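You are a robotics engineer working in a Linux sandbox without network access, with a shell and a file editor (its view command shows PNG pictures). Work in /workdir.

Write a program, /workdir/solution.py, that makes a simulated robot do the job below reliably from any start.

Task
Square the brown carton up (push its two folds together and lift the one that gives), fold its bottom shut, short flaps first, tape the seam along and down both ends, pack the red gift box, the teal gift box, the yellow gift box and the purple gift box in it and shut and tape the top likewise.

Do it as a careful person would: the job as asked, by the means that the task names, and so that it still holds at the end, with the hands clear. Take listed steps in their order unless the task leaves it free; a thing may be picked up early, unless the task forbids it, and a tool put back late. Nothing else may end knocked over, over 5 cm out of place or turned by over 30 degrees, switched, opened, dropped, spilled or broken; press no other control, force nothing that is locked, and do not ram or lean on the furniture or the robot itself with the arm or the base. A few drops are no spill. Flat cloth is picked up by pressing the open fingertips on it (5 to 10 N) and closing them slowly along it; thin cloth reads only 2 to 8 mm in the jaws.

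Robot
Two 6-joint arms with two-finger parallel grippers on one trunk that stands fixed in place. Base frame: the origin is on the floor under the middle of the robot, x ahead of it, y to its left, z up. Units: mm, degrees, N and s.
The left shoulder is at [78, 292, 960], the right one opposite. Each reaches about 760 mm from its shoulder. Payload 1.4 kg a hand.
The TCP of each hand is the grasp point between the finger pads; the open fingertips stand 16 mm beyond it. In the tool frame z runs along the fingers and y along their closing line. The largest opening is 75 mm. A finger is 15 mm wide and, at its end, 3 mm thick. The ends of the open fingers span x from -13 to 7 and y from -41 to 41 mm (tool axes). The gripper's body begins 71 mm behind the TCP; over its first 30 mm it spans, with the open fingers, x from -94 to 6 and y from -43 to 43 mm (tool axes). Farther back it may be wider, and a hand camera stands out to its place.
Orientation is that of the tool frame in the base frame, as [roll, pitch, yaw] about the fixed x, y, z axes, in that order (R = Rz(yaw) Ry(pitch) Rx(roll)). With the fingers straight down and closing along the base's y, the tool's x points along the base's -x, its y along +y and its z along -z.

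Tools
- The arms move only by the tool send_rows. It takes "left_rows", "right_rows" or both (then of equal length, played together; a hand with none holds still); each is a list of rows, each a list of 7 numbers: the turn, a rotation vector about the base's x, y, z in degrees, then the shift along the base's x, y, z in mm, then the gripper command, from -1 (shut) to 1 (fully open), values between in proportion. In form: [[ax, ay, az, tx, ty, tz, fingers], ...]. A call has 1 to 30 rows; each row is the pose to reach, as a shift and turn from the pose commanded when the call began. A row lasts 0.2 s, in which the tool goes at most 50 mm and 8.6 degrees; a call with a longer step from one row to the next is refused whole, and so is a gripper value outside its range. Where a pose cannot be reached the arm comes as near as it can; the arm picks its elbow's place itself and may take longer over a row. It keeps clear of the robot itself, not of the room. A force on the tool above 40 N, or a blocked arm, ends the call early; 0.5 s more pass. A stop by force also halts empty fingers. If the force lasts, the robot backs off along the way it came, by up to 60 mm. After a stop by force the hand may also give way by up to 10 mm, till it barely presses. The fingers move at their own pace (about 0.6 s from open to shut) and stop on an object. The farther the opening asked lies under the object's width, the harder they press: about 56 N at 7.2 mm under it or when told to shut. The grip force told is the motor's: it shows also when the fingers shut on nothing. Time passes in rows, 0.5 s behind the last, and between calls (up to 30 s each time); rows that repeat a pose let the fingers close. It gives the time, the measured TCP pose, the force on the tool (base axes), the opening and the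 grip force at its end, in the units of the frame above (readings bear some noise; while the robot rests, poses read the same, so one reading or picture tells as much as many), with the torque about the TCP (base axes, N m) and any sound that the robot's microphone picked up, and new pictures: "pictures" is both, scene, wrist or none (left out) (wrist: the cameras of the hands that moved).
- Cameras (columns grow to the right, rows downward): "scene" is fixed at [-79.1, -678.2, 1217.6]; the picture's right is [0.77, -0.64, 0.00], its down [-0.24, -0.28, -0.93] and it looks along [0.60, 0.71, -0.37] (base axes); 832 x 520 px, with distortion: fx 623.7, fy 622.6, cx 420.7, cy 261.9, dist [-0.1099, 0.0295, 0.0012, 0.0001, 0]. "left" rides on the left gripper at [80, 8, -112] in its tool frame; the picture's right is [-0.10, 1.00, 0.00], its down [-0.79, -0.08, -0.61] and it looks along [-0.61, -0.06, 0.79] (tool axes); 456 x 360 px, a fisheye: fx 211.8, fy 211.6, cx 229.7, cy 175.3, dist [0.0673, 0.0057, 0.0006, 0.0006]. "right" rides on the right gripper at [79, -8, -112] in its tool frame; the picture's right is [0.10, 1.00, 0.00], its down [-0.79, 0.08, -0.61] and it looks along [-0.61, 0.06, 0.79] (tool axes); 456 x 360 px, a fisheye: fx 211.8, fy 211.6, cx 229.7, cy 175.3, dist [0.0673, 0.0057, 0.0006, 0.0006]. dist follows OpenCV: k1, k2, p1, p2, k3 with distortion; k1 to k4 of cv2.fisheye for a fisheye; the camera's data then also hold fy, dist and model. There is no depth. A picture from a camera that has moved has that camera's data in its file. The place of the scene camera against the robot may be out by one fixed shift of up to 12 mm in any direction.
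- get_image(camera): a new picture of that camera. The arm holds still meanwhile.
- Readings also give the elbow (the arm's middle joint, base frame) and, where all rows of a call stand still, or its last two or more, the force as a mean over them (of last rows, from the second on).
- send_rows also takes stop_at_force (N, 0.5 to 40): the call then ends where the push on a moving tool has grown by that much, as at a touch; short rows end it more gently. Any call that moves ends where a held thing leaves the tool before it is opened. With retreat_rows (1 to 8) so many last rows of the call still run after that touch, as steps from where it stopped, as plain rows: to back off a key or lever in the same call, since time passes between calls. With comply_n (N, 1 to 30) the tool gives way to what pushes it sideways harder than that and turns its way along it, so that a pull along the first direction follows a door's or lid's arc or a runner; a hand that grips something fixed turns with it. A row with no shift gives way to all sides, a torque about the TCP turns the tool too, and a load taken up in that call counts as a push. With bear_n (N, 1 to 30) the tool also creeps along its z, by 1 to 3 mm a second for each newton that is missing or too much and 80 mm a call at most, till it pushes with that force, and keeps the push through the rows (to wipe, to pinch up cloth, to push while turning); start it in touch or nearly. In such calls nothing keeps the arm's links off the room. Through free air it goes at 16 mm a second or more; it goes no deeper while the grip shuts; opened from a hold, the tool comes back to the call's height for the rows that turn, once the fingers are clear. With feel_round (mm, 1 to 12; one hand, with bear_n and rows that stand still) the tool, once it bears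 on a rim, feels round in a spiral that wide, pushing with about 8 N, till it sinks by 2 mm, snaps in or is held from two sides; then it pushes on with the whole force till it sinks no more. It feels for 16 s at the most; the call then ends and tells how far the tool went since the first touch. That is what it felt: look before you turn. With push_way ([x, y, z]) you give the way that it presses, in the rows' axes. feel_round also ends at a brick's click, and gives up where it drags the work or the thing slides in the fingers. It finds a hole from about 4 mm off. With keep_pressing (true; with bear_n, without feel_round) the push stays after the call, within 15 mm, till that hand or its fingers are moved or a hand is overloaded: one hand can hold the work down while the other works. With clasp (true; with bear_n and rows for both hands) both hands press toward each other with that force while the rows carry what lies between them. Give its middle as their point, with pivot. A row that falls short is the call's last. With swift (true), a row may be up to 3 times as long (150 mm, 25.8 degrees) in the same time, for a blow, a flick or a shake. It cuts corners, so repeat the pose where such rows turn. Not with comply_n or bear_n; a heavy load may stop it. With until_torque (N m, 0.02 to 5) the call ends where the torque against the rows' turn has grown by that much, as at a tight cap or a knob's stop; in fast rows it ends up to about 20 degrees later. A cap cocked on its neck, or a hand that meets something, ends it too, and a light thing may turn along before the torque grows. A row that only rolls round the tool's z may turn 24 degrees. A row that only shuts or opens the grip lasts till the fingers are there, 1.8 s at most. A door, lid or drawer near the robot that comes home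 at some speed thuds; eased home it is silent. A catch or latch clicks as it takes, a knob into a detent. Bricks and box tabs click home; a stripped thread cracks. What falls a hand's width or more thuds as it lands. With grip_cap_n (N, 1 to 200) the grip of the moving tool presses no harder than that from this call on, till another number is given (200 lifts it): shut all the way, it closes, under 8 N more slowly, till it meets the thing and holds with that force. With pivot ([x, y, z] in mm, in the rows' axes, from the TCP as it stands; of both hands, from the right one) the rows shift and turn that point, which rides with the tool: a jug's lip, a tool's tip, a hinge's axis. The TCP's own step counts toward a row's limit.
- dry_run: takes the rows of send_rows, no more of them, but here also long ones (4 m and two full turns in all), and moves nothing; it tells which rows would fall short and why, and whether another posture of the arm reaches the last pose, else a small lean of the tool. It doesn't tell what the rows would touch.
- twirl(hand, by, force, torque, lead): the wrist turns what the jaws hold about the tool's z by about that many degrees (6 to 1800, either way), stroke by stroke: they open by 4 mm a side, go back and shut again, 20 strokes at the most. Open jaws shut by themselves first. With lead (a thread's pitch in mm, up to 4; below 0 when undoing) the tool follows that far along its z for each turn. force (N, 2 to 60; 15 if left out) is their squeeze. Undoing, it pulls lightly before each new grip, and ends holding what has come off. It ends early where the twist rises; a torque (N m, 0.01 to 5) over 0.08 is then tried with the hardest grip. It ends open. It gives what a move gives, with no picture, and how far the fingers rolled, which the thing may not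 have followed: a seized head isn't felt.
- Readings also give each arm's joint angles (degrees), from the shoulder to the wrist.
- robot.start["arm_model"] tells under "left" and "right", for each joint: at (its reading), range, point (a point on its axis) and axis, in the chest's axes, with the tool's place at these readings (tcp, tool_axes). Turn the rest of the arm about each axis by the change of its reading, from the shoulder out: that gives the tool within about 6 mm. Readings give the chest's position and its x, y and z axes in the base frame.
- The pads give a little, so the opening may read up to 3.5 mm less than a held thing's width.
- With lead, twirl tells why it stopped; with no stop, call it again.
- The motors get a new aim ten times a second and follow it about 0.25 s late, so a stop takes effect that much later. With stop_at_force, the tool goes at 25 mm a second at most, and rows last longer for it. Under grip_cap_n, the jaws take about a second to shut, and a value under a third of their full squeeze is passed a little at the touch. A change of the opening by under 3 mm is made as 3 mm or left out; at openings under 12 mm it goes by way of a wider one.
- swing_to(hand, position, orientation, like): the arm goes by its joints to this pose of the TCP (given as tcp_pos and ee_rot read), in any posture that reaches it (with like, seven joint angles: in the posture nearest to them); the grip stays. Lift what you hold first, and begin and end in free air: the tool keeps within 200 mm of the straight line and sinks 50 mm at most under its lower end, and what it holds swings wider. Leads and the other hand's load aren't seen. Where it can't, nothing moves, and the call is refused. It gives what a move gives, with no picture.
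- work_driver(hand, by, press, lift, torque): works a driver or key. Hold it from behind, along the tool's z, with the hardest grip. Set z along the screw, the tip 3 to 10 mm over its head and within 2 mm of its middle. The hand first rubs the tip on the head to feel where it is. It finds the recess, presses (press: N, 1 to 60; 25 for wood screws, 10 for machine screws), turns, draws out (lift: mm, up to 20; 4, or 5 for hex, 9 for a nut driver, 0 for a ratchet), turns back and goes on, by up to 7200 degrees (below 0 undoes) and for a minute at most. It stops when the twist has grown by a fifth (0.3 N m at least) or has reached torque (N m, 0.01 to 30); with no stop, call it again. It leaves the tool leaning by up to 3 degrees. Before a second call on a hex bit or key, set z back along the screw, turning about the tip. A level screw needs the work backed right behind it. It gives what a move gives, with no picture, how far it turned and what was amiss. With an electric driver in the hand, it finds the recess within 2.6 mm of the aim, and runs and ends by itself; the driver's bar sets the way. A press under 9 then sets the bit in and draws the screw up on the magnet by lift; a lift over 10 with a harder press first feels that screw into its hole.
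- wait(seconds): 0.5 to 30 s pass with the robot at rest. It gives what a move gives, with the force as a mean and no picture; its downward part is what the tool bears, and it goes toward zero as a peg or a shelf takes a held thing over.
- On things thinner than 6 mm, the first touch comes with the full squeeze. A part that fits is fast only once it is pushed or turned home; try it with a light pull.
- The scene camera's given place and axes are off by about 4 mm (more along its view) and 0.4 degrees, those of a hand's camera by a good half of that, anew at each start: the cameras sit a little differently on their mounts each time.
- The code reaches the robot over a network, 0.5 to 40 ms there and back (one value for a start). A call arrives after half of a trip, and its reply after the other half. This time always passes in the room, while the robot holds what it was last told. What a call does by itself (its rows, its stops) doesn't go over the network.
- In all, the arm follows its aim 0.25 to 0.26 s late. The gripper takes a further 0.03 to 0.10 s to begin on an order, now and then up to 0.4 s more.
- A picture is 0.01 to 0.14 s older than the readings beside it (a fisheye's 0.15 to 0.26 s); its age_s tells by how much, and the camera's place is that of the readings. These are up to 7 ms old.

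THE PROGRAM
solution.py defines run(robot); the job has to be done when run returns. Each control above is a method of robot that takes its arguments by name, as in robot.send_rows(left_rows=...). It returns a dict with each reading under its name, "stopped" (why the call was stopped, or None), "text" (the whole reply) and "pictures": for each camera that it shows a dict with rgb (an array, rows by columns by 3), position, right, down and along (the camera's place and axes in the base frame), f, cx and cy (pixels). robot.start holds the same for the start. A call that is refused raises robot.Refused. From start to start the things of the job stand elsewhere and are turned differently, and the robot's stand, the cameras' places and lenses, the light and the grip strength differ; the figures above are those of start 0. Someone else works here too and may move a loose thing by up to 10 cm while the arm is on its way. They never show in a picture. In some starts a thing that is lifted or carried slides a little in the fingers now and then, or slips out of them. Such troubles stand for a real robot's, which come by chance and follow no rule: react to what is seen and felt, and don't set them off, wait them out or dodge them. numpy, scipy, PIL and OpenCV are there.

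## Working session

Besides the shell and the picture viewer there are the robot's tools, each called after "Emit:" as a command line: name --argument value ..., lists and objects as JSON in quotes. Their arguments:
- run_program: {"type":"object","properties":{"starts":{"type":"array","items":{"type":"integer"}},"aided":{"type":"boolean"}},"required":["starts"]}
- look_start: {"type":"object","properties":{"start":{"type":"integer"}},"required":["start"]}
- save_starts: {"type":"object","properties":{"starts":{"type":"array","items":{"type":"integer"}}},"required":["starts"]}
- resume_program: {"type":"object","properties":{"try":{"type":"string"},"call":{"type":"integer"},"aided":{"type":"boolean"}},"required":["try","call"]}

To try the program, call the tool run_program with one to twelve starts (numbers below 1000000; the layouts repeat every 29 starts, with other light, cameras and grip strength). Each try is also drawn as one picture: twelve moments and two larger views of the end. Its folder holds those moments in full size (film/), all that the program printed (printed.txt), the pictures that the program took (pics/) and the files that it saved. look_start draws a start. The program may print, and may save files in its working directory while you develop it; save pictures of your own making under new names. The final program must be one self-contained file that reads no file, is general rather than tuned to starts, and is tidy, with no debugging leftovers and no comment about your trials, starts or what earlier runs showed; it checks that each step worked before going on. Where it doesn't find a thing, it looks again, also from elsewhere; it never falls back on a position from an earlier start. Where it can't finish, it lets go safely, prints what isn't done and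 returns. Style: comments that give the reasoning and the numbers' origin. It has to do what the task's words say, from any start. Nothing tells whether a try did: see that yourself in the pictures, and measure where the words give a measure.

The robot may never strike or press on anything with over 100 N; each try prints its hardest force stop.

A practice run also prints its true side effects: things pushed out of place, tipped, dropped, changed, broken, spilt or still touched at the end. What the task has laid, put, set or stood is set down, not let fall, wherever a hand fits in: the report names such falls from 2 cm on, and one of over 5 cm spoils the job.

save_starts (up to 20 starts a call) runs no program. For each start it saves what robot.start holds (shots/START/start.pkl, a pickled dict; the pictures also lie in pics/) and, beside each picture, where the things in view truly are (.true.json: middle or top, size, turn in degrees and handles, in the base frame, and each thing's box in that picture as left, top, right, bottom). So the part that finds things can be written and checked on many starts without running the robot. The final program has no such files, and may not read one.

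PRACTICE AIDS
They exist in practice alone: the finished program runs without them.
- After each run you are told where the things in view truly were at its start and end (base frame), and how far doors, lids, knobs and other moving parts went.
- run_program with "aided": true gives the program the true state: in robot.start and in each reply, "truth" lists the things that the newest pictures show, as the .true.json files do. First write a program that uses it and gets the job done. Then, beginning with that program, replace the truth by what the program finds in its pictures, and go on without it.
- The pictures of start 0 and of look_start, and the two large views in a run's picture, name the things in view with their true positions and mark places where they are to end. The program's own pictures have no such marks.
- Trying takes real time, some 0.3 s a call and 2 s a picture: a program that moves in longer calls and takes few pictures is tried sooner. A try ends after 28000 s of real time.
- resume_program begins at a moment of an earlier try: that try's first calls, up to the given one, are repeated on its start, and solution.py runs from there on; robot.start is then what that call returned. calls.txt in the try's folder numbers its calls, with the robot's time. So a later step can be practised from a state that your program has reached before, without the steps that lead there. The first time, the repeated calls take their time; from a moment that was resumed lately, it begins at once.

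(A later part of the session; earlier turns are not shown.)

```bash
cd /workdir; cat src/b_motion.py src/c_things.py
```

```text
# ---------------------------------------------------------------- moving the arms

# Where a hand is to be: its tool point `point` at `at`, turned as R, with the jaws `opening` mm
# apart (None: as they are), pushing with `force`.
Way = namedtuple("Way", "at R opening force point", defaults=(None, ZERO, TIP))
# What a hand holds: its width in the jaws, and, in the tool frame, its balls and its weight's centre.
Held = namedtuple("Held", "width balls centre weight", defaults=(ZERO, 0.0))
NOTHING = Held(0, np.zeros((0, 4)))
PLATE = Block((50, 0, 865), np.eye(3), (250, 870, 90))  # it carries the arms
ROOM = [Block((700, 0, TABLE - 100), np.eye(3), (1000, 3000, 200)), PLATE,
        Block((400, 530, 1000), np.eye(3), (2000, 200, 2000))]  # the room's left wall
MAX_LAG = (84, 16.5)  # a hand that trails its aim by over 100 mm or 20 degrees counts as blocked


def together(moments):
    """[{hand: way}, ...] -> {hand: [way, ...]}"""
    return {h: [m[h] for m in moments] for h in moments[0]}


class Arms:
    """Moves the hands in true coordinates.

    The joints are springs, so a push is made by aiming each joint beyond its place by torque over
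    stiffness. What friction and sag leave over is learnt from the readings as the move goes on."""

    def __init__(self, robot):
        self.robot, self.reply = robot, robot.start
        self.model = {h: Arm(h, tilt=-1.2) for h in SIDE}
        self.nudge = {h: ZERO for h in SIDE}  # true place minus the model's, from a close look in this posture
        self.opening = {h: self.reply[h + "_opening"] for h in SIDE}
        self.heard = ""
        self.sent, self.way, self.learnt, self.held = {}, {}, {}, dict.fromkeys(SIDE, NOTHING)
        for h in SIDE:
            self.take_stock(h)

    def __getitem__(self, h):
        return self.model[h]

    def reading(self, h):
        R = Rotation.from_euler("xyz", self.reply[h + "_ee_rot"], degrees=True).as_matrix()
        return TOLD[h].inverse(np.array(self.reply[h + "_tcp_pos"]), R)[0]

    def joints(self, h):
        read, way = self.reading(h), self.way[h]
        q = read + self[h].beyond(read, self.torque(h, read, way.point, way.force))
        q[0] -= 0.15 * np.tanh((self.sent[h][0] - read[0]) / 0.2)  # no weight takes up the first joint's play
        return q

    def pose(self, h):
        p, R = self[h].forward(self.joints(h))
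        return p + self.nudge[h], R

    def at(self, h):
        p, R = self.pose(h)
        return p + R @ self.way[h].point

    def width(self, h):
        return self.reply[h + "_opening"]

    def body(self, h, q=None, opening=None):
        return self[h].body(self.joints(h) if q is None else q, self.width(h) if opening is None else opening, [self.held[h].balls])

    def along(self, h, ways):
        """The arm's bodies at all these ways, as one."""
        joints = [self.solve(h, way)[0] for way in ways]
        return np.concatenate([self[h].body(q, way.opening or self.opening[h], [self.held[h].balls], self[h].lag(q, way.point, way.force))
                               for q, way in zip(joints, ways)])

    def solve(self, h, way):
        return self[h].inverse(way.at - way.R @ way.point - self.nudge[h], way.R)

    def take_stock(self, h):
        self.sent[h], self.learnt[h], self.way[h] = self.reading(h), np.zeros(6), Way(ZERO, DOWN)
        self.way[h] = Way(*self.pose(h), point=ZERO)

    def torque(self, h, q, point, force):
        held = self.held[h]
        return self[h].jacobian(q, point)[:, :3] @ force + self[h].jacobian(q, held.centre)[:, 2] * held.weight

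    def push(self, h):
        """The force with which the tool point presses, from the joints' lag, weighted by their friction."""
        q, point = self.joints(h), self.way[h].point
        torque = np.radians(self.sent[h] - self.reading(h)) * STIFFNESS - self.torque(h, q, point, ZERO)
        return np.linalg.lstsq(self[h].jacobian(q, point)[:, :3] / STIFFNESS[:, None], torque / STIFFNESS, rcond=None)[0]

    def command(self, h, way):
        q, margin = self.solve(h, way)
        if margin < -8:
            raise Trouble(f"a place is out of the {h} hand's reach")
        torque = self.torque(h, q, way.point, way.force)
        lag = np.degrees(torque / STIFFNESS) + self.learnt[h]
        twist = np.radians(lag) @ self[h].jacobian(q, ZERO)
        lag /= max(1, norm(twist[:3]) * 1000 / MAX_LAG[0], np.degrees(norm(twist[3:])) / MAX_LAG[1])
        return np.clip(q - self[h].beyond(q, torque) + lag, LOW + 1, HIGH - 1)

    def take(self, reply):
        self.reply = reply
        self.heard += str(reply.get("heard", ""))
        self.log()  # DEV

    def listen(self):
        """The sounds since this was last asked."""
        heard, self.heard = self.heard, ""
        return heard

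    def lost(self, h):
        return self.width(h) < 0.6 * self.held[h].width - 1

    def play(self, tracks, **options):
        """Send {hand: rows of six joint angles and the opening}."""
        for first in range(0, max(map(len, tracks.values())), 30):
            rows = {}
            guard(self, tracks, first)  # DEV
            for h, track in tracks.items():
                part = track[first:first + 30]
                (p0, R0), (p, R) = TOLD[h].forward(self.sent[h]), TOLD[h].forward(part[:, :6])
                rows[h + "_rows"] = np.c_[rotvec(R @ R0.T), p - p0, np.clip(part[:, 6] / 37.5 - 1, -1, 1)].tolist()
                self.sent[h], self.opening[h] = part[-1, :6], part[-1, 6]
            try:
                self.take(self.robot.send_rows(**rows, pictures="none", **options))
                reason = self.reply["stopped"] or next((key for key in self.reply if "out of reach" in key), None)
            except self.robot.Refused as refusal:
                reason = f"refused: {refusal}"
            if reason:
                note('CUT', reason, self.reply.get(reason))  # DEV
                self.regain()
                raise Trouble(f"a move was cut short: {reason}")
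            if any(map(self.lost, SIDE)):
                raise Trouble("a thing has slipped out of the fingers")

    def regain(self):
        """Rows count from the robot's own aim, which a stop changes; swing_to sets it to a known one."""
        for h in SIDE:
            self.take_stock(h)
        for h in SIDE:
            p, R = TOLD[h].forward(self.sent[h])
            try:
                self.take(self.robot.swing_to(hand=h, position=p.tolist(), like=np.insert(self.sent[h], 2, 0).tolist(),
                                              orientation=Rotation.from_matrix(R).as_euler("xyz", degrees=True).tolist()))
            except self.robot.Refused:
                continue

    def rows_between(self, h, a, b, pace):
        (p0, R0), (p1, R1) = TOLD[h].forward(a), TOLD[h].forward(b)
        return int(max(norm(p1 - p0) / pace, norm(rotvec(R1 @ R0.T)) / min(pace / 2, 6.5), np.abs(b - a).max() / 9)) + 1

    def go(self, paths, pace=15, learn=0.0, free=None, slack=14, dwell=1, **options):
        """Straight moves through {hand: way or list of ways}, `pace` mm a row.

        Afterwards the share `learn` of the miss is added to later aims, except along free[hand],
        the direction in which the thing touched sets the place. Friction alone leaves some 5 mm:
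        a miss of over `slack` means that something is in the way."""
        paths = {h: [w] if isinstance(w, Way) else w for h, w in paths.items()}
        tracks = {h: [] for h in paths}
        last = {h: self.sent[h] for h in paths}
        for goals in zip(*paths.values()):
            goals = dict(zip(paths, goals))
            count = max(self.rows_between(h, last[h], self.command(h, w), pace) for h, w in goals.items())
            for h, b in goals.items():
                a = self.way[h]
                a = a._replace(at=a.at + a.R @ (b.point - a.point), point=b.point)
                jump, spin = last[h] - self.command(h, a), rotvec(b.R @ a.R.T)
                if b.opening is not None:
                    self.opening[h] = b.opening
                for f in np.arange(1, count + 1) / count:
                    way = b._replace(at=a.at + f * (b.at - a.at), R=turn(f * spin) @ a.R, force=a.force + f * (b.force - a.force))
                    last[h] = self.command(h, way) + (1 - f) * jump
                    tracks[h].append([*last[h], self.opening[h]])
                self.way[h] = b
        self.play({h: np.array(t + t[-1:] * dwell) for h, t in tracks.items()}, **options)
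        for h in paths if learn else ():
            way, normal = self.way[h], (free or {}).get(h, ZERO)
            miss = way.at - self.at(h)
            miss = miss - normal * (miss @ normal)
            ahead = unit(way.force + 1e-9) * min(0, miss @ unit(way.force + 1e-9)) * way.force.any()  # what is pushed gave way early
            missed(h, norm(miss - ahead), slack)  # DEV
            if norm(miss - ahead) > slack:
                raise Trouble(f"something is in the {h} hand's way")
            miss = np.r_[miss / 1000, np.radians(rotvec(way.R @ self.pose(h)[1].T))]
            step = np.linalg.solve(self[h].jacobian(self.joints(h), way.point).T, miss)
            self.learnt[h] = np.clip(self.learnt[h] + learn * np.degrees(step), -9, 9)

    def settle(self, paths, within=2.0, **options):
        """Go, and correct until the hands are where they should be."""
        for _ in range(3):
            self.go(paths, learn=0.85, **options)
            paths = {h: self.way[h] for h in paths}
            if max(norm(w.at - self.at(h)) for h, w in paths.items()) < within:
                break

    def grip(self, ways, widths, force):
        """Shut the jaws, and make sure that what they have is as thick as it should be."""
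        self.go({h: w._replace(opening=0) for h, w in ways.items()}, dwell=9, grip_cap_n=force)
        note('grip', [self.width(h) for h in ways])  # DEV
        if not all(widths[0] < self.width(h) < widths[1] for h in ways):
            raise Trouble("a grip has missed")

    def back_off(self, h, blocks, most):
        """Draw a hand away from what it touches, by the way that leaves it the most room."""
        way, other = self.way[h], self.body(OTHER[h])

        def room(goal):
            q, margins = zip(*(self.solve(h, way._replace(at=between(way.at, goal, f))) for f in (0.3, 0.6, 1)))
            balls = self.body(h, np.array(q))
            return clearance(balls, blocks).sum() - shortfall(gap(balls, other), 30).sum() / 5 - 10 * shortfall(min(margins), 2)

        directions = [unit(between(Z, aside, f) + 1e-6) for aside in (-way.R[:, 2], -SIDE[h] * Y) for f in (0, 0.5, 1)]
        self.go({h: way._replace(at=max((way.at + d * most * f for f in (0.2, 0.6, 1) for d in directions), key=room))}, pace=10)

    def rise(self, blocks):
        """Lift both hands together till they are clear of the blocks: straight up, or by the shoulder where the arm can't do that."""
        paths = {h: [self.way[h]] for h in SIDE}
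        for _ in range(8):
            joints = {h: self.solve(h, path[-1])[0] for h, path in paths.items()}
            if min(clearance(self.body(h, q), blocks) for h, q in joints.items()) > 15:
                break
            for h, path in paths.items():
                way = path[-1]._replace(at=path[-1].at + 22 * Z)
                p, R = self[h].forward(joints[h] - [0, 3, 0, 0, 0, 0])
                path.append(way if self.solve(h, way)[1] > 4 else Way(p + self.nudge[h], R, point=ZERO))
        self.go(paths, pace=12)

    def relax(self, *hands):
        for h in hands or SIDE:
            self.learnt[h] = np.zeros(6)

    def wait(self, seconds):
        self.take(self.robot.wait(seconds=seconds))

    def route(self, h, a, b, opening, blocks, other):
        """A path in joint space by two random via points: (cost, least room, its joints)."""
        rng, f = np.random.default_rng(0), np.linspace(0, 1, 9)[1:, None]

        def judge(vias):
            knots = np.concatenate([np.broadcast_to(a, vias[:, :1].shape), vias, np.broadcast_to(b, vias[:, :1].shape)], 1)
            q = (knots[:, :-1, None] + f * np.diff(knots, axis=1)[:, :, None]).reshape(len(vias), -1, 6)
            balls = self.body(h, q, opening)
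            room = np.minimum(clearance(balls, blocks), gap(balls, other) - 10)
            stride = norm(np.diff(knots, axis=1) * [1.5, 1.5, 1.5, 0.6, 0.6, 0.5])  # the first three joints swing the hand farthest
            cost = ((shortfall(room, 30) / 60 + shortfall(room, 8) + 1) * np.repeat(stride + 3, 8, 1)).sum(1)
            k = cost.argmin()
            return cost[k], room[k].min(), vias[k], knots[k], room[k]

        straight = a + np.outer([1 / 3, 2 / 3], b - a)
        raised = [np.array([a, b]) + [0, -lift, 0, 0, 0, 0] for lift in (6, 12, 20, 30)]
        best = judge(straight[None])
        if best[1] < 25:
            best = judge(np.clip([straight, *raised], LOW + 4, HIGH - 4))
            for spread in (16, 12, 8, 6, 4, 25, 12, 6):
                if spread == 25 and best[1] > 8:
                    break
                noise = rng.normal(0, spread, (40, 2, 6)) * (np.arange(40) > 0)[:, None, None]
                tauter = between(best[2], straight, rng.choice([0, 0, 0.5, 1], (16, 2, 6)))  # a detour is to be no wider than it must
                best = judge(np.clip([*best[2] + noise, *tauter], LOW + 4, HIGH - 4))
        return best[0], best[1] - min(max(best[4][-1], 0), self.room(h, a, opening, blocks, other), 6), best[3]

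    def room(self, h, q, opening, blocks, other):
        balls = self.body(h, q, opening)
        return min(clearance(balls, blocks), gap(balls, other) - 10)

    def travel(self, goals, blocks, pace=42):
        """Free moves to {hand: way} that keep clear of the blocks and of the other arm."""
        self.relax(*goals)
        self.nudge.update(dict.fromkeys(goals, ZERO))
        start = {h: self.joints(h) for h in SIDE}
        end = {h: np.clip(self.solve(h, w)[0], LOW + 2, HIGH - 2) for h, w in goals.items()}
        wide = {h: self.width(h) if w.opening is None else w.opening for h, w in goals.items()}
        plans = []
        for order in {tuple(goals), tuple(goals)[::-1]} if len(goals) > 1 else [tuple(goals)]:
            now, plan = dict(start), {}
            for h in order:
                plan[h] = self.route(h, start[h], end[h], wide[h], blocks, self.body(OTHER[h], now[OTHER[h]]))
                now[h] = end[h]
            plans.append(plan)
        plan = min(plans, key=lambda p: (sum(r[0] for r in p.values()), tuple(p)))
        note('travel', {h: (round(r[0]), round(r[1])) for h, r in plan.items()})  # DEV
        if min(r[1] for r in plan.values()) < -4:
            raise Trouble("no free way for the hands")
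        tracks = {}
        for h, (_, _, knots) in plan.items():
            self.way[h] = goals[h]
            knots = [self.sent[h]] + [self.command(h, Way(*self[h].forward(q), point=ZERO)) for q in (*knots[1:3], end[h])]
            legs = [np.linspace(a, b, self.rows_along(h, a, b, pace) + 1)[1:] for a, b in zip(knots, knots[1:])]
            opening = self.opening[h] if goals[h].opening is None else goals[h].opening
            pause = 3 if opening < self.opening[h] - 5 else 0  # the jaws shut before they set off
            track = np.vstack(knots[:1] * pause + legs + [knots[-1]])
            tracks[h] = np.c_[track, np.full(len(track), opening)]
        if len(tracks) == 2:  # both at once where that keeps them apart too
            count = max(map(len, tracks.values()))
            both = {h: t[np.minimum(np.arange(count), len(t) - 1)] for h, t in tracks.items()}
            apart = gap(*(self.body(h, t[:, :6] + self[h].offset.value, wide[h]) for h, t in both.items()))
            if apart.min() > min(40, apart[0] - 1, apart[-1] - 1):
                return self.play(both)
        for h, track in tracks.items():
            self.play({h: track})

    def rows_along(self, h, a, b, pace):
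        p, R = TOLD[h].forward(np.linspace(a, b, 9))
        spin = norm(rotvec(R[1:] @ np.swapaxes(R[:-1], 1, 2))).max()
        return int(8 * max(norm(np.diff(p, axis=0)).max() / pace, spin / min(pace / 4, 8))) + 1
# ---------------------------------------------------------------- the things of the job

SHORT, LONG = 0, 1
BOARD = 3.5  # thickness of the carton's card
FLAP = 76.4  # from hinge to edge
INSIDE = (150, 220)  # length of the short and the long walls
HALF_HEIGHT = (46.7, 50.7)  # the long walls are taller, so that their flaps lie on the short ones
FLAT = 2.1  # corner angle of the flat carton: the card's thickness keeps it from 0
SIDES = [(SHORT, -1), (SHORT, 1), (LONG, -1), (LONG, 1)]


class Carton:
    """The carton as a hinged model.

    U runs along the seam, to the right; A points to the end that is worked on; N = A x U points
    away from the robot when it stands, and up when it lies. `corner` is 90 when it is square.
    `flaps` and `under` are the fold angles, in the order of SIDES, at that end and the other."""

    def __init__(self, centre, U, A=Z, corner=90.0, flaps=(0,) * 4, under=(0,) * 4):
        self.centre, self.U, self.A, self.N = np.array(centre, float), U, A, np.cross(A, U)
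        self.corner, self.flaps, self.under = corner, flaps, under
        self.axes = np.array([U, self.N, A]).T
        self.yaw, self.upright, self.sealed = heading(U), A[2] > 0.5, under[0] > 45

    @classmethod
    def standing(cls, x, y, yaw, corner=90.0, sealed=False, flaps=(0,) * 4):
        """On its upright flaps, or on its sealed bottom."""
        height = HALF_HEIGHT[LONG] + (BOARD / 2 if sealed else FLAP)
        return cls((x, y, TABLE + height), yawed(yaw)[:, 0], Z, corner, flaps, (90 * sealed,) * 4)

    @classmethod
    def lying(cls, x, y, yaw, corner=90.0, sealed=False):
        """On a long wall, whose middle is at x, y, with the end to work on toward the robot."""
        U, ahead, _ = yawed(yaw).T
        centre = np.array([x, y, TABLE + BOARD]) + INSIDE[SHORT] / 2 * (U * cosd(corner) + Z * sind(corner))
        return cls(centre, U, -ahead, corner, under=(90 * sealed,) * 4)

    def but(self, **changes):
        return Carton(**{key: changes.get(key, getattr(self, key)) for key in ("centre", "U", "A", "corner", "flaps", "under")})

    def pose(self):
        x, y, _ = self.centre if self.upright else self.wall(LONG, -1)[0]
        return x, y, self.yaw, self.corner, *self.flaps

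    def posed(self, x, y, yaw, corner, *flaps):
        return (Carton.standing if self.upright else Carton.lying)(x, y, yaw, corner, self.sealed).but(flaps=flaps)

    def looseness(self):
        """By how much the corner and the flaps may be off."""
        if self.corner < 15:
            return 3 * (self.corner > FLAT), 0, 0, 0, 0
        return 1.5 if self.sealed else 12, *[10 if 10 < f < 80 else 5 for f in self.flaps]

    def point(self, u, n, a):
        """a counts from the short flaps' hinges."""
        return self.centre + self.axes @ [u, n, a + HALF_HEIGHT[SHORT]]

    def local(self, p):
        return (p - self.point(0, 0, 0)) @ self.axes

    def wall(self, kind, sign):
        """Its middle, its direction and its outward normal."""
        slant = self.U * cosd(self.corner) + self.N * sind(self.corner)
        along, across = (slant, self.U * INSIDE[LONG]) if kind == SHORT else (self.U, slant * INSIDE[SHORT])
        out = sign * unit(across - along * (across @ along))
        return self.centre + sign * across / 2 + out * BOARD / 2, along, out

    def flap(self, kind, sign, fold, end=1):
        """The middle of its hinge, its direction from there, and the normal of its outer face."""
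        middle, _, out = self.wall(kind, sign)
        A = end * self.A
        return middle + A * HALF_HEIGHT[kind], A * cosd(fold) - out * sind(fold), out * cosd(fold) + A * sind(fold)

    def panel(self, kind, sign, fold, end=1):
        hinge, outward, normal = self.flap(kind, sign, fold, end)
        return Block(hinge + outward * FLAP / 2, np.array([self.wall(kind, sign)[1], outward, normal]).T, (INSIDE[kind] - 6, FLAP, BOARD))

    def panels(self):
        """{(end, kind, sign): Block}; end 0 is the wall."""
        panels = {}
        for k, (kind, sign) in enumerate(SIDES):
            middle, along, out = self.wall(kind, sign)
            panels[0, kind, sign] = Block(middle, np.array([along, self.A, out]).T, (INSIDE[kind], 2 * HALF_HEIGHT[kind], BOARD))
            for end, folds in ((1, self.flaps), (-1, self.under)):
                panels[end, kind, sign] = self.panel(kind, sign, folds[k], end)
        return panels

    def blocks(self, *but_for):
        return [block for key, block in self.panels().items() if key not in but_for]

    def faces(self):
        """The blocks as pictures show them: when it lies flat, its dark rims are lost in their shadows."""
        return [Block(b.centre + 1.25 * Z, b.axes, 2 * b.half - [0, 1, 2.5]) if self.corner < 10 else b for b in self.blocks()]

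    def hull(self, over=6):
        """One block from the table up to this height over the hinges; if it lies, round all of it."""
        top, section = self.point(0, 0, over), (227 + 150 * abs(cosd(self.corner)), 150 * sind(self.corner) + 7)
        if self.upright:
            return Block((*top[:2], (top[2] + TABLE) / 2), self.axes, (*section, top[2] - TABLE))
        return Block(self.centre, self.axes, (*section, 2 * (HALF_HEIGHT[LONG] + FLAP)))


GIFTS = ("red", "teal", "yellow", "purple")
GIFT = np.array([54, 54, 76.0])
ON_BOARD = TABLE + 8

# Where a gift or the gun is: the middle of its foot, its yaw, and 90 for a gift that lies on its side.
Place = namedtuple("Place", "foot yaw tipped", defaults=(0,))


def gift_pose(gift, up=0):
    """The middle of its bottom, and its axes."""
    axes = yawed(gift.yaw) @ about(1, gift.tipped)
    return gift.foot + Z * (GIFT[0 if gift.tipped else 2] / 2 + up) - axes[:, 2] * GIFT[2] / 2, axes


def gift_blocks(gift, size=GIFT):
    bottom, axes = gift_pose(gift)
    return [Block(bottom + axes[:, 2] * GIFT[2] / 2, axes, size)]


# The tape gun in its own frame: the origin is the roller's middle, x runs from the handle to the
# nose, y from the roller's side to the roll's. It lies with z up.
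ROLL = np.array([-104.5, 57.5, 0])  # middle of the roll of tape, whose radius is 55
ROLLER = 12.5  # radius
GUN_CENTRE, GUN_WEIGHT = np.array([-121, 50, 0.0]), 4.4
GUN_BALLS = np.array([(x, 33, 0, 20) for x in (-281, -251, -221, -191)] + [(-6, 8, z, 20) for z in (-15, 15)]
                     + [(*(ROLL + 28 * yawed(a)[:, 0]), 36) for a in range(0, 360, 60)], float)


def gun_frame(gun):
    """Origin and axes of a lying gun, whose Place is that of its roll."""
    axes = yawed(gun.yaw)
    return gun.foot + Z * 29 - axes @ ROLL, axes


def gun_blocks(gun):
    origin, axes = gun_frame(gun)
    return ([Block(origin + axes @ [-232, 33, 0], axes, (126, 22, 36)), Block(origin + axes @ [-16, 10, 0], axes, (60, 50, 58))]
            + [Block(origin + axes @ ROLL, axes @ yawed(a), (102, 43, 58)) for a in (0, 45, 90, 135)])
```

```bash
cd /workdir; sed -n '722,1010p' runs/103_start311/say.txt | cut -c1-170 | grep -v -E "^ +locate|^check" | head -150
```

```text
425 797s r(-66,7,183) e(-2,-2,-1) F(0,0,0) o52  
426 798s  
sight [-0.4  1.3  1.7] 100 88
428 799s  
429 800s r(-64,10,183) e(0,0,0) F(0,0,0) o52  
      (480,-154,792)y-54 BBF=90 FBF=90 LBF=90 RW=88 r(-65,17,156)-0/17 t90
DROP red right row 6 [go pack attempt] (458,-90,939) tilt 17
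431 803s r(-70,20,78) e(2,1,4) F(0,0,-1) o68  thud
432 807s r(-71,20,75) e(2,1,1) F(0,0,0) o0  
433 808s l(-537,83,162) e(1,0,0) F(0,0,0) o75 r(-71,20,75) e(0,0,0) F(0,0,0) o0  
434 808s  
TROUBLE a thing has slipped out of the fingers
      (480,-154,792)y-54 BBF=90 FBF=90 LBF=90 RBF=90 RW=88 r(-63,11,-54)-1/0 t90
438 809s l(-537,83,162) e(0,0,0) F(0,0,0) o75 r(-71,20,75) e(0,0,0) F(0,0,0) o0  
439 810s l(-537,82,165) e(0,-1,-1) F(0,0,1) o75  
440 812s r(-55,9,73) e(0,0,-2) F(0,0,1) o0  
441 813s l(-539,78,181) e(1,0,-2) F(0,0,2) o75 r(-55,7,114) e(0,-1,-5) F(0,0,1) o0  
travel {'left': (398, 34), 'right': (506, 22)}
442 817s l(-450,32,150) e(-2,1,-1) F(0,0,1) o75 r(-170,-162,151) e(-1,2,0) F(0,0,0) o75  
search brown [ 474.3 -154.1  -58. ] 10.5
LOOK 72 [ 481.6 -153.7  -54.7   91.5    0.6    0.4   -0.8    2.8] up
   err [1.6 0.3 0.5] -0.2 corner 88.4 LBF=90 FBF=90 BBF=90 RBF=90
446 818s  
=== KEPT pack the red gift box at call 446
== pack the teal gift box
pack teal 5.6 0.0 1339.7 48.0 -6.5 -12.8
transfer 4.2 left [366.  40. 740.] 24.0
travel {'left': (719, 39), 'right': (789, 54)}
447 822s l(-255,236,46) e(-1,-2,1) F(1,0,-1) o75 r(34,-307,151) e(-1,2,0) F(0,0,0) o75  
close teal [-0.2  0.9 -0.1  0.   0. ] 95 40 42
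449 823s l(-254,239,21) e(1,0,4) F(1,0,-1) o75  
450 824s l(-255,237,16) e(1,-1,-1) F(1,0,-1) o75  
close teal [-0.5 -0.3 -0.   0.   0. ] 100 42 42
452 825s l(-256,239,-24) e(-1,1,1) F(1,0,-2) o75  
453 828s l(-257,238,-27) e(-2,0,-2) F(0,0,-1) o52  
grip [52.4]
454 830s l(-258,237,59) e(-3,0,-10) F(0,0,2) o52  
travel {'left': (548, 21)}
455 834s l(-224,21,64) e(1,4,2) F(0,0,-1) o52  
456 836s l(-225,21,-13) e(0,3,2) F(1,0,-1) o52  
457 838s l(-224,17,-36) e(1,-1,0) F(1,0,-1) o52  
458 839s l(-225,16,-36) e(0,-1,0) F(1,0,-1) o75  
459 841s l(-225,15,21) e(0,-3,-6) F(0,0,1) o75  
travel {'left': (751, 29), 'right': (781, 54)}
460 845s l(-444,33,151) e(3,0,0) F(0,0,0) o75 r(-170,-166,152) e(-1,-2,1) F(0,0,0) o75  
search brown [ 474.6 -153.7  -57.7] 10.6
search brown [ 501.6 -143.7  -52.7] 9.6
LOOK 68 [ 482.2 -153.2  -54.5   91.3    0.4    2.9   -0.8    3.5] up
   err [2.2 0.8 0.5] -0.0 corner 88.4 FBF=90 BBF=90 RBF=90
464 848s  
=== KEPT pack the teal gift box at call 464
== pack the teal gift box
pack teal 7.0 0.0 0.0 0.0 4.5 12.2
travel {'left': (395, 26), 'right': (843, 27)}
465 854s l(-536,87,146) e(2,0,0) F(0,0,-1) o75 r(-222,16,38) e(3,-1,2) F(0,0,0) o75  
close teal [-3.4 -2.2  0.6  0.   0. ] 86 36 42
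467 855s r(-223,15,13) e(2,1,4) F(0,0,-1) o75  
468 856s r(-226,13,9) e(-1,0,0) F(0,0,-1) o75  
close teal [-0.4  0.1 -0.2  0.   0. ] 86 36 42
470 857s r(-226,13,-32) e(0,-1,1) F(0,0,-1) o75  
471 860s r(-225,12,-36) e(0,-1,-2) F(0,0,0) o52  
grip [52.4]
472 862s r(-225,12,52) e(0,-2,-9) F(0,0,2) o52  
travel {'right': (569, 24)}
473 866s r(-5,10,178) e(-1,0,-6) F(-1,0,2) o52  
sight [-0.8  0.9 -0.5] 83 24
475 867s  
476 868s r(-5,9,185) e(-1,0,2) F(0,0,1) o52  
      (480,-154,792)y-54 BBF=90 FBF=90 LBF=90 RW=88 r(-63,10,-54)-1/0 t(-5,18,160)-0/18 t90
478 870s r(-3,19,79) e(1,-1,6) F(1,0,-1) o52  
479 872s r(-2,23,35) e(2,0,1) F(1,0,-1) o52  
      (480,-154,792)y-54 BBF=90 FBF=90 LBF=90 RW=88 r(-63,10,-54)-1/0 t(-2,31,10)-0/15 t90
481 874s r(-3,24,-15) e(1,1,0) F(0,0,0) o52  
482 875s r(-4,23,-22) e(0,0,2) F(1,1,-2) o52  
483 876s r(-3,25,-21) e(1,2,3) F(0,0,-1) o66  
484 879s r(-6,12,112) e(-2,1,-7) F(0,-1,2) o66  
      (480,-154,792)y-54 BBF=90 FBF=90 LBF=90 RW=88 r(-64,9,-54)-3/0 t(-4,41,-57)-0/0 t90
inside teal 100.0 88.9
travel {'left': (387, 32), 'right': (719, 23)}
487 885s l(-449,34,151) e(-2,0,0) F(0,0,0) o75 r(-169,-163,150) e(1,1,-1) F(0,0,1) o75  
search brown [ 475.2 -160.2  -57.5] 9.7
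search brown [ 482.2 -143.2  -70.5] 9.3
LOOK 69 [ 481.3 -154.   -54.9   91.6    0.4    0.8   -0.6    2.7] up
   err [ 1.3 -0.   0.5] -0.4 corner 88.4 LBF=90 FBF=90 BBF=90 RBF=90
491 887s  
=== KEPT pack the teal gift box at call 491
== pack the yellow gift box
pack yellow 3.0 0.0 53.3 30.0 -8.3 12.5
transfer 1.0 left [366.  40. 740.] 0.0
travel {'left': (690, 40), 'right': (780, 54)}
492 892s l(-283,99,47) e(-2,1,2) F(0,0,-1) o75 r(35,-306,151) e(0,2,0) F(0,0,0) o75  
close yellow [ 1.5 -0.7 -0.5  0.   0. ] 88 37 42
494 893s l(-279,100,21) e(0,0,4) F(0,0,-2) o75  
495 894s l(-279,99,17) e(1,0,0) F(0,0,-1) o75  
close yellow [-0.5 -0.8 -0.2  0.   0. ] 95 40 42
497 896s l(-278,99,-25) e(1,1,0) F(0,0,-2) o75  
498 898s l(-279,100,-26) e(0,1,0) F(0,0,-1) o52  
grip [52.4]
499 900s l(-281,99,62) e(-2,0,-8) F(0,0,2) o52  
travel {'left': (769, 39)}
500 906s l(-226,19,62) e(-1,1,0) F(0,0,0) o52  
501 908s l(-225,19,-13) e(0,1,2) F(0,0,-1) o52  
502 910s l(-224,18,-34) e(1,0,2) F(1,0,-2) o52  
503 911s l(-225,18,-35) e(0,1,1) F(0,0,-1) o75  
504 913s l(-226,18,20) e(-1,0,-7) F(0,0,2) o75  
travel {'left': (686, 29), 'right': (781, 54)}
505 915s l(-444,32,151) e(4,0,0) F(0,0,0) o75 r(-168,-167,150) e(1,-3,-1) F(0,0,1) o75  
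search brown [ 474.3 -154.   -57.9] 10.1
search brown [ 501.3 -144.   -52.9] 8.3
LOOK 70 [ 481.5 -153.8  -54.8   91.6    0.3    0.6   -0.9    2.8] up
   err [1.5 0.2 0.5] -0.3 corner 88.4 BBF=90 RBF=90
509 918s  
=== KEPT pack the yellow gift box at call 509
== pack the yellow gift box
pack yellow 2.9 0.0 0.0 0.0 7.2 12.2
travel {'left': (398, 26), 'right': (845, 26)}
510 924s l(-537,84,147) e(1,0,1) F(0,0,-1) o75 r(-222,17,39) e(3,-1,2) F(0,0,-1) o75  
close yellow [-1.1  1.2  0.7  0.   0. ] 90 38 42
512 925s r(-224,18,13) e(3,1,4) F(0,0,-1) o75  
513 926s r(-226,17,9) e(0,0,0) F(0,0,-1) o75  
close yellow [ 0.3 -0.5 -0.3  0.   0. ] 93 39 42
515 928s r(-227,17,-33) e(-1,0,0) F(0,0,-1) o75  
516 930s r(-227,16,-36) e(-1,-2,-3) F(0,0,0) o52  
grip [52.4]
517 932s r(-227,14,52) e(-1,-3,-10) F(0,0,2) o52  
travel {'right': (683, 23)}
518 937s r(-54,-35,184) e(-1,-1,0) F(0,0,0) o52  
sight [-0.3  0.2  1.8] 94 79
520 938s  
      (480,-154,792)y-54 BBF=90 FBF=90 LBF=90 RW=88 r(-64,9,-54)-3/0 t(-5,42,-57)-0/0 t90 y(-55,-28,159)-0/18
522 941s r(-56,-36,74) e(0,0,0) F(0,0,-1) o52  
523 942s r(-57,-36,51) e(1,2,17) F(-2,0,-7) o52  
TROUBLE something is in the right hand's way
      (480,-154,792)y-54 BBF=90 FBF=90 RBF=90 RW=88 r(-63,9,-54)-3/0 t(-5,42,-57)-0/0 t90 y(-66,-38,26)-0/13
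527 944s l(-538,84,163) e(0,0,0) F(0,0,0) o75 r(-56,-37,53) e(1,0,2) F(0,0,-1) o52  
528 945s l(-537,84,166) e(0,0,-1) F(0,0,1) o75  
529 946s r(-58,-37,68) e(0,-1,-4) F(0,0,2) o52  
530 949s l(-550,64,216) e(-1,0,0) F(0,0,0) o75 r(-58,-43,188) e(2,0,-4) F(0,0,2) o52  
travel {'right': (668, 23)}
531 954s r(-223,17,62) e(3,0,0) F(0,0,0) o52  
532 956s r(-225,18,-13) e(1,0,2) F(0,0,0) o52  
533 958s r(-226,17,-36) e(0,0,1) F(0,0,-1) o52  
534 959s r(-226,17,-37) e(0,0,0) F(0,0,0) o75  
535 961s r(-227,16,19) e(-1,-2,-8) F(0,-1,2) o75  
travel {'right': (841, 22), 'left': (479, 35)}
536 967s l(-450,32,152) e(-3,-1,1) F(0,0,0) o75 r(-171,-163,150) e(-2,1,-1) F(0,0,1) o75  
search brown [ 474.5 -153.8  -57.8] 11.0
LOOK 71 [ 481.  -154.1  -55.    91.6    0.5    0.7   -0.6    2.4] up
   err [ 1.  -0.1  0.5] -0.5 corner 88.3 FBF=90 BBF=90 RBF=90
540 969s  
```

```bash
cd /workdir; grep -n -E "DROP|TROUBLE|FOUND|KEPT|^==|inside|Giving|Not done" runs/103_start311/say.txt | cut -c1-160 | tail -42; tail -20 runs/103_start311/printed.txt; echo; grep -n -E "DROP|slide|TROUBLE|FOUND|KEPT|locate" runs/103_start309/say.txt | cut -c1-160 | tail -32
```

```text
728:DROP red right row 6 [go pack attempt] (458,-90,939) tilt 17
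733:TROUBLE a thing has slipped out of the fingers
750:=== KEPT pack the red gift box at call 446
751:== pack the teal gift box
783:=== KEPT pack the teal gift box at call 464
784:== pack the teal gift box
810:inside teal 100.0 88.9
823:=== KEPT pack the teal gift box at call 491
824:== pack the yellow gift box
855:=== KEPT pack the yellow gift box at call 509
856:== pack the yellow gift box
875:TROUBLE something is in the right hand's way
897:=== KEPT pack the yellow gift box at call 540
898:== pack the yellow gift box
918:TROUBLE something is in the right hand's way
940:=== KEPT pack the yellow gift box at call 572
941:== pack the yellow gift box
961:TROUBLE something is in the right hand's way
983:=== KEPT pack the yellow gift box at call 604
984:== pack the yellow gift box
998:DROP yellow right row 8 [travel travel approach] (403,-56,1027) tilt 19
1003:TROUBLE a thing has slipped out of the fingers
1020:=== KEPT pack the yellow gift box at call 629
1021:== pack the purple gift box
1052:=== KEPT pack the purple gift box at call 648
1053:== pack the purple gift box
1072:DROP purple right row 1 [go pack attempt] (454,-175,896) tilt 3
1077:TROUBLE a thing has slipped out of the fingers
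1093:=== KEPT pack the purple gift box at call 678
1094:== fold the top's short flaps
1187:=== KEPT fold the top's short flaps at call 722
1188:== fold the top's near flap
1226:=== KEPT fold the top's near flap at call 742
1227:== tape the top
1284:TROUBLE something is in the right hand's way
1331:=== KEPT tape the top at call 814
1332:== move it back to its place
1357:=== KEPT move it back to its place at call 832
1358:== tape the top
1461:=== KEPT tape the top at call 897
1462:== put the tape gun back
1490:=== KEPT put the tape gun back at call 916
Trouble: a thing has slipped out of the fingers
Trouble: a thing has slipped out of the fingers
Trouble: something is in the right hand's way
Trouble: something is in the right hand's way
Trouble: something is in the right hand's way
Trouble: a thing has slipped out of the fingers
Trouble: a thing has slipped out of the fingers
Trouble: something is in the right hand's way

1060:  locate brown [ 478.5 -153.   -54.5   90.7   50.    -0.2    0.9    0. ] 60 160
1062:  locate brown [ 478.5 -153.1  -54.6   90.7   50.    48.2    0.9    0.1] 63 172
1064:  locate brown [ 478.5 -153.1  -54.6   90.7   60.2   89.     0.9    0.2] 64 189
1066:  locate brown [ 478.5 -153.1  -54.6   90.7   60.2   89.     0.9    0.1] 63 187
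1068:  locate brown [ 478.5 -153.2  -54.5   90.6   90.    90.     1.    39.9] 82 239
1073:=== KEPT fold the top's short flaps at call 680
1097:  locate brown [ 476.  -154.5  -55.8   90.5   90.    90.    41.9   39.5] 80 255
1099:  locate brown [ 476.1 -154.4  -55.8   90.5   90.    90.     9.1   39.7] 72 223
1101:  locate brown [ 476.  -154.6  -55.8   90.5   90.    90.    41.6   39.5] 80 256
1106:=== KEPT fold the top's near flap at call 700
1123:DROP gun right row 12 [travel travel tape_on] (589,-418,941) tilt 53
1128:TROUBLE a thing has slipped out of the fingers
1137:  locate brown [ 475.7 -155.6  -55.7   90.5   90.    90.    41.6   39.1] 80 252
1173:  locate red [ 650.7 -447.4  204.6  748.     0. ] 15 38
1175:  locate red [ 841.4 -377.8 -150.6  748.     0. ] 12 23
1176:FOUND gun [ 580.5 -421.1   40.   748.     0. ] 0 0
1177:TROUBLE not to be seen: gun
1186:  locate brown [ 475.8 -155.3  -55.7   90.5   90.    90.    41.7   39.2] 80 254
1222:  locate red [ 651.4 -446.9  202.4  748.     0. ] 13 34
1224:  locate red [ 838.8 -382.5 -150.8  748.     0. ] 11 21
1225:FOUND gun [ 572.  -418.    39.7  748.     0. ] 0 1
1226:TROUBLE not to be seen: gun
1235:  locate brown [ 475.9 -155.1  -55.6   90.5   90.    90.    41.7   39.2] 80 252
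1271:  locate red [ 637.9 -442.8  200.6  748.     0. ] 12 32
1273:  locate red [ 839.3 -376.9  209.6  748.     0. ] 11 20
1274:FOUND gun [ 580.5 -421.1   40.   748.     0. ] 0 0
1275:TROUBLE not to be seen: gun
1284:  locate brown [ 475.8 -155.2  -55.7   90.5   90.    90.    41.8   39.3] 80 254
1320:  locate red [ 645.  -449.8  204.7  748.     0. ] 16 41
1322:  locate red [ 837.7 -379.2 -150.7  748.     0. ] 11 22
1323:FOUND gun [ 580.5 -421.1   40.   748.     0. ] 0 0
1324:TROUBLE not to be seen: gun
```

```bash
cd /workdir; for d in runs/0[7-9]*_start* runs/10[0-2]_start*; do f=$d/printed.txt; [ -f $f ] && grep -l -E "slipped out|has slid" $f >/dev/null && echo $d $(grep -c "slipped out" $f) $(grep -c "has slid" $f) $(grep -B1 -E "slipped out|has slid" $f | head -3 | tr '\n' '|'); done; ls runs | wc -l; ls runs | sed 's/_start.*//' | uniq -c | tail -30 | tr '\n' ' '
```

```text
runs/101_start271 0 1 Trouble: not where it was: yellow|Trouble: the gun has slid in the fingers|
runs/101_start275 0 1 Trouble: the gun has slid in the fingers|
runs/102_start293 0 1 tape the top|Trouble: the gun has slid in the fingers|
211
      1 071       1 072       1 073       1 074       1 075       6 076       1 077       1 078       3 079       6 080       6 081      12 082       1 083       1 084       7 085       1 086       1 087       1 088       1 089      12 090       1 091       1 092       1 096      12 097       1 098      12 099      12 100      12 101      10 102      12 103 
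```

```bash
cd /workdir; ls runs/103_start309 | head -30; ls runs/103_start309/film; sed -n '1118,1136p' runs/103_start309/say.txt | cut -c1-200; cat dev/exp.py
```

```text
calls.txt
close232.jpg
close235.jpg
close250.jpg
close253.jpg
close307.jpg
close310.jpg
close450.jpg
close453.jpg
close468.jpg
close470.jpg
close494.jpg
close498.jpg
close515.jpg
close519.jpg
close546.jpg
close549.jpg
close564.jpg
close567.jpg
close592.jpg
close595.jpg
close610.jpg
close613.jpg
close702.jpg
close706.jpg
film
film.png
hand318.jpg
hand356.jpg
hand359.jpg
00_0s.png
01_327s.png
02_651s.png
03_800s.png
04_1036s.png
05_1126s.png
06_1217s.png
07_1345s.png
08_1424s.png
09_1492s.png
10_1569s.png
11_1578s.png
710 1253s r(308,-161,-70) e(-1,0,-2) F(0,0,-1) o22  
grip [21.8]
711 1256s r(308,-162,-2) e(0,-1,-9) F(0,-1,1) o22  
holder 58
travel {'right': (1003, 24)}
DROP gun right row 12 [travel travel tape_on] (589,-418,941) tilt 53
712 1261s r(171,0,43) e(5,0,63) F(-1,1,-3) o39  
713 1263s  
714 1264s l(-537,78,159) e(0,0,0) F(0,0,0) o75 r(331,-64,121) e(0,0,0) F(1,0,-4) o0  
715 1264s  
TROUBLE a thing has slipped out of the fingers
      BBF=90 BTF=42 FTF=39 LTF=86 RTF=92 RW=90 t90
719 1265s l(-537,78,159) e(0,0,0) F(0,0,0) o75 r(332,-64,123) e(0,0,0) F(0,0,0) o0  
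720 1266s l(-537,78,162) e(0,-1,-1) F(0,0,1) o75  
721 1267s r(331,-64,124) e(0,0,-3) F(0,-1,0) o0  
722 1268s  
travel {'left': (399, 32), 'right': (1017, 29)}
723 1272s l(-445,27,154) e(0,-2,3) F(0,0,-2) o75 r(-166,-158,149) e(-2,4,-2) F(1,0,1) o75  
search brown [ 476.  -154.5  -55.8] 20.1
# rehearsal of the recovery: the program itself opens the fingers on the way
START=int(os.getcwd().split('start')[-1]) if 'start' in os.getcwd() else 0
RNG=np.random.default_rng(START+7); DROPS={'gun':3*(START%3!=2),'gift':4*(START%3==2)}; COUNT={}
_play=Arms.play
def play(s,tracks,**k):
    job=JOB[0]; names=[f.function for f in __import__('inspect').stack(0)]
    for h in list(COUNT):
        if h not in job.carried: del COUNT[h]
    for h,(name,_,_) in (job.carried.items() if job and 'let_go' not in names else ()):
        kind='gun' if name=='gun' else 'gift'; phase='put_gun' in names
        if h not in COUNT or COUNT[h][0]!=phase:
            COUNT[h]=[phase,(RNG.integers(16,48) if phase else RNG.integers(4,28)) if kind=='gun' else RNG.integers(4,50),RNG.random()<(0.65 if kind=='gun' else .55)]
        if h in tracks and DROPS[kind] and COUNT[h][2] and not job.tied:
            n=len(tracks[h])
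            if 0<=COUNT[h][1]<n and 'release' not in names and 'leave_gun' not in names:
                r=COUNT[h][1]; DROPS[kind]-=1; COUNT[h][2]=False
                T={g:t[np.minimum(np.arange(r+4),len(t)-1)].copy() for g,t in tracks.items()}; T[h][r:,6]=min(s.held[h].width+16,75)
                p,R=s[h].forward(T[h][r,:6]+s[h].offset.value); note('DROP',name,h,'row',r,names[1:4],I(p+R@s.held[h].centre),'tilt',round(angle(R[:,2],-Z)))
                _play(s,T); T={g:np.tile(t[-1],(5,1)) for g,t in T.items()}; T[h][:,6]=0
                try: _play(s,T)
                finally: s.regain()
                raise Trouble('not dropped?')
            COUNT[h][1]-=n
    return _play(s,tracks,**k)
Arms.play=play
def run(robot):
    job=begin(robot); PEEK[0]=True; SAVE[0]=True; tries=Counter()
    try:
        if job.box is None: job.box=job.eyes.survey()
        while steps:=job.to_do():
            what,how=steps[0]; tries[what]+=1
            if tries[what]>TRIES: raise Trouble('too many tries')
            note('==',what); job.attempt(how); keep(job,what)
        note('DONE')
    except Trouble as t: note('GIVE UP',t); job.eyes.peek('scene','right','left')
```

```bash
cd /workdir; grep -h "cut short" runs/*_start*/printed.txt | cut -c1-140 | sort | uniq -c | sort -rn | head; grep -l -E "left the|slipped|leaves the" runs/*_start*/printed.txt runs/*_start*/say.txt 2>/dev/null | grep -v "^runs/103" | head -30
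```

```text
     21 Trouble: a move was cut short: left hand out of reach, approached as far as the arm can
      4 Trouble: a move was cut short: stopped in row 6 (left hand): the arm was blocked (hand on something outside); the commanded pose is now the 
      4 Trouble: a move was cut short: stopped in row 5 (left hand): the arm was blocked (hand on something outside); the commanded pose is now the 
      4 Trouble: a move was cut short: right hand out of reach, approached as far as the arm can
      3 Trouble: a move was cut short: stopped in row 13 (right hand): the held thing left the tool; the commanded pose is now the measured one
      3     raise Trouble(f"a move was cut short: {reason}")
      1 Trouble: a move was cut short: stopped in row 9 (right hand): the held thing left the tool; the commanded pose is now the measured one
      1 Trouble: a move was cut short: stopped in row 8 (right hand): the held thing left the tool; the commanded pose is now the measured one
      1 Trouble: a move was cut short: stopped in row 8 (left hand): the arm was blocked (hand on something outside); the commanded pose is now the 
      1 Trouble: a move was cut short: stopped in row 7 (left hand): the arm was blocked; the commanded pose is now the measured one
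runs/082_start130/printed.txt
runs/090_start162/printed.txt
runs/097_start178/printed.txt
runs/102_start292/printed.txt
runs/082_start130/say.txt
runs/090_start162/say.txt
runs/097_start178/say.txt
```

View /workdir/runs/103_start309/film/11_1578s.png

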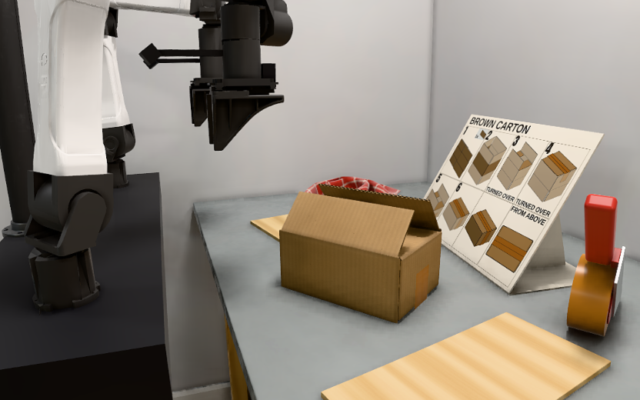

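```bash
cd /workdir; for d in 082_start130 090_start162 097_start178 103_start300; do echo == $d; grep -n -B7 -A2 "left the tool" runs/$d/say.txt | cut -c1-170 | head -14; grep -n "^==" runs/$d/say.txt | awk -F: -v n=$(grep -n "left the tool" runs/$d/say.txt | head -1 | cut -d: -f1) '$1<n' | tail -1; done; cat runs/102_start292/printed.txt | tail -12
```

```text
== 082_start130
1161-close gun [ 0.6 -1.  -0.9  0.   0. ] 90 53 59
1162-693 1190s r(381,-263,-18) e(-1,2,5) F(0,0,-1) o52  
1163-694 1191s r(382,-264,-24) e(-1,0,-1) F(0,0,-1) o52  
1164-close gun [-0.1 -0.  -0.2  0.   0. ] 77 41 53
1165-696 1193s r(383,-264,-66) e(1,0,2) F(0,0,-1) o52  
1166-697 1195s r(383,-265,-69) e(0,0,-1) F(0,0,-1) o22  
1167-grip [21.8]
1168:698 1198s r(389,-256,21) e(6,9,14) F(0,-1,-4) o0 stopped in row 13 (right hand): the held thing left the tool; the commanded pose is now the measured one 
1169:CUT stopped in row 13 (right hand): the held thing left the tool; the commanded pose is now the measured one None
1170-699 1198s l(-532,113,161) e(0,0,0) F(0,0,0) o75 r(389,-257,20) e(0,1,0) F(0,-1,-5) o0  
1171-700 1199s  
1172:TROUBLE a move was cut short: stopped in row 13 (right hand): the held thing left the tool; the commanded pose is now the measured one
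1173-      BTF=90 RBF=90 RTF=91 RW=89 t90
1174-704 1200s l(-532,113,161) e(0,0,0) F(0,0,0) o75 r(390,-256,22) e(0,-1,0) F(0,0,0) o0  
1158:== tape2
== 090_start162
409-229 476s r(336,-230,-105) e(-3,0,-8) F(0,0,1) o52  
410-230 476s r(337,-229,-100) e(-2,0,-2) F(0,0,1) o52  
411-close gun [0.8 1.2 0.1 0.  0. ] 93 50 54
412-232 478s r(343,-228,-133) e(4,0,10) F(1,1,-2) o52  
413-233 479s r(339,-230,-142) e(0,-1,1) F(0,1,-1) o52  
414-234 481s r(339,-229,-143) e(0,0,-1) F(0,1,-1) o22  
415-grip [21.7]
416:235 485s r(344,-219,-64) e(6,9,4) F(0,-2,-2) o0 stopped in row 13 (right hand): the held thing left the tool; the commanded pose is now the measured one 
417:CUT stopped in row 13 (right hand): the held thing left the tool; the commanded pose is now the measured one None
418-236 486s l(-515,171,85) e(0,0,0) F(0,0,0) o75 r(344,-218,-64) e(0,0,0) F(0,-1,-5) o0  
419-237 487s  
420:TROUBLE a move was cut short: stopped in row 13 (right hand): the held thing left the tool; the commanded pose is now the measured one
421-      BBF=45 FBF=47 RBF=90 RW=89 t90
422-241 488s l(-515,171,85) e(0,0,0) F(0,0,0) o75 r(345,-218,-62) e(0,0,0) F(0,0,0) o0  
380:== tape
== 097_start178
474-close gun [-0.2  0.9 -0.1  0.   0. ] 92 55 60
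475-283 557s r(338,-275,-93) e(1,1,4) F(0,1,-1) o52  
476-284 558s r(338,-274,-97) e(0,1,1) F(0,0,-1) o52  
477-close gun [ 0.1 -0.3 -0.   0.   0. ] 91 51 56
478-286 560s r(338,-274,-143) e(0,1,0) F(0,0,-1) o52  
479-287 562s r(339,-274,-143) e(1,1,0) F(0,0,-1) o22  
480-grip [21.9]
481:288 566s r(342,-267,-57) e(4,8,10) F(0,-2,-3) o0 stopped in row 13 (right hand): the held thing left the tool; the commanded pose is now the measured one 
482:CUT stopped in row 13 (right hand): the held thing left the tool; the commanded pose is now the measured one None
483-289 567s l(-531,90,91) e(0,0,0) F(0,0,0) o75 r(342,-268,-57) e(0,0,0) F(0,-1,-5) o0  
484-290 567s  
485:TROUBLE a move was cut short: stopped in row 13 (right hand): the held thing left the tool; the commanded pose is now the measured one
486-      (497,-143,866)y-52 FBF=90 RBF=91 RW=88 t90
487-294 568s l(-530,90,91) e(0,0,0) F(0,0,0) o75 r(343,-267,-55) e(0,0,0) F(0,0,0) o0  
471:== tape
== 103_start300
413-227 435s r(379,-227,-142) e(0,0,1) F(1,1,-1) o56  
414-      (448,-148,866)y-51 RBF=92 RW=89 t90
415-229 438s r(379,-226,-144) e(0,0,-1) F(0,1,-1) o22  
416-grip [21.9]
417-230 441s r(378,-227,-77) e(-1,-1,-10) F(0,-1,1) o22  
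418-holder 52
419-travel {'right': (1084, 21)}
420:231 444s r(298,25,60) e(132,25,80) F(-33,7,-3) o0 L259/135 stopped in row 8 (right hand): the held thing left the tool; the commanded pose is now the measured one 
421:CUT stopped in row 8 (right hand): the held thing left the tool; the commanded pose is now the measured one None
422-232 445s l(-508,142,87) e(0,0,0) F(0,0,0) o75 r(366,-146,14) e(0,0,0) F(1,-1,-5) o0  
423-233 446s  
424:TROUBLE a move was cut short: stopped in row 8 (right hand): the held thing left the tool; the commanded pose is now the measured one
425-      BBF=45 FBF=47 RBF=92 RW=89 t90
426-237 447s l(-507,142,87) e(0,0,0) F(0,0,0) o75 r(366,-146,16) e(0,0,0) F(0,0,0) o0  
406:== tape the bottom
Trouble: a move was cut short: stopped in row 9 (right hand): the held thing left the tool; the commanded pose is now the measured one
tape the bottom
Trouble: a place is out of the right hand's reach
Trouble: a place is out of the right hand's reach
Trouble: a place is out of the right hand's reach
Trouble: a place is out of the right hand's reach
Trouble: a place is out of the right hand's reach
Giving up: the trouble lasts
Trouble: a place is out of the right hand's reach
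Trouble: a place is out of the right hand's reach
Trouble: a place is out of the right hand's reach
Not done: tape the bottom; tip the carton over; stand it on its bottom; pack the red gift box; pack the teal gift box; pack the yellow gift box; pack the purple gift box; fold the top's short flaps; fold the top's far flap; fold the top's near flap; tape the top; put the tape gun back
```

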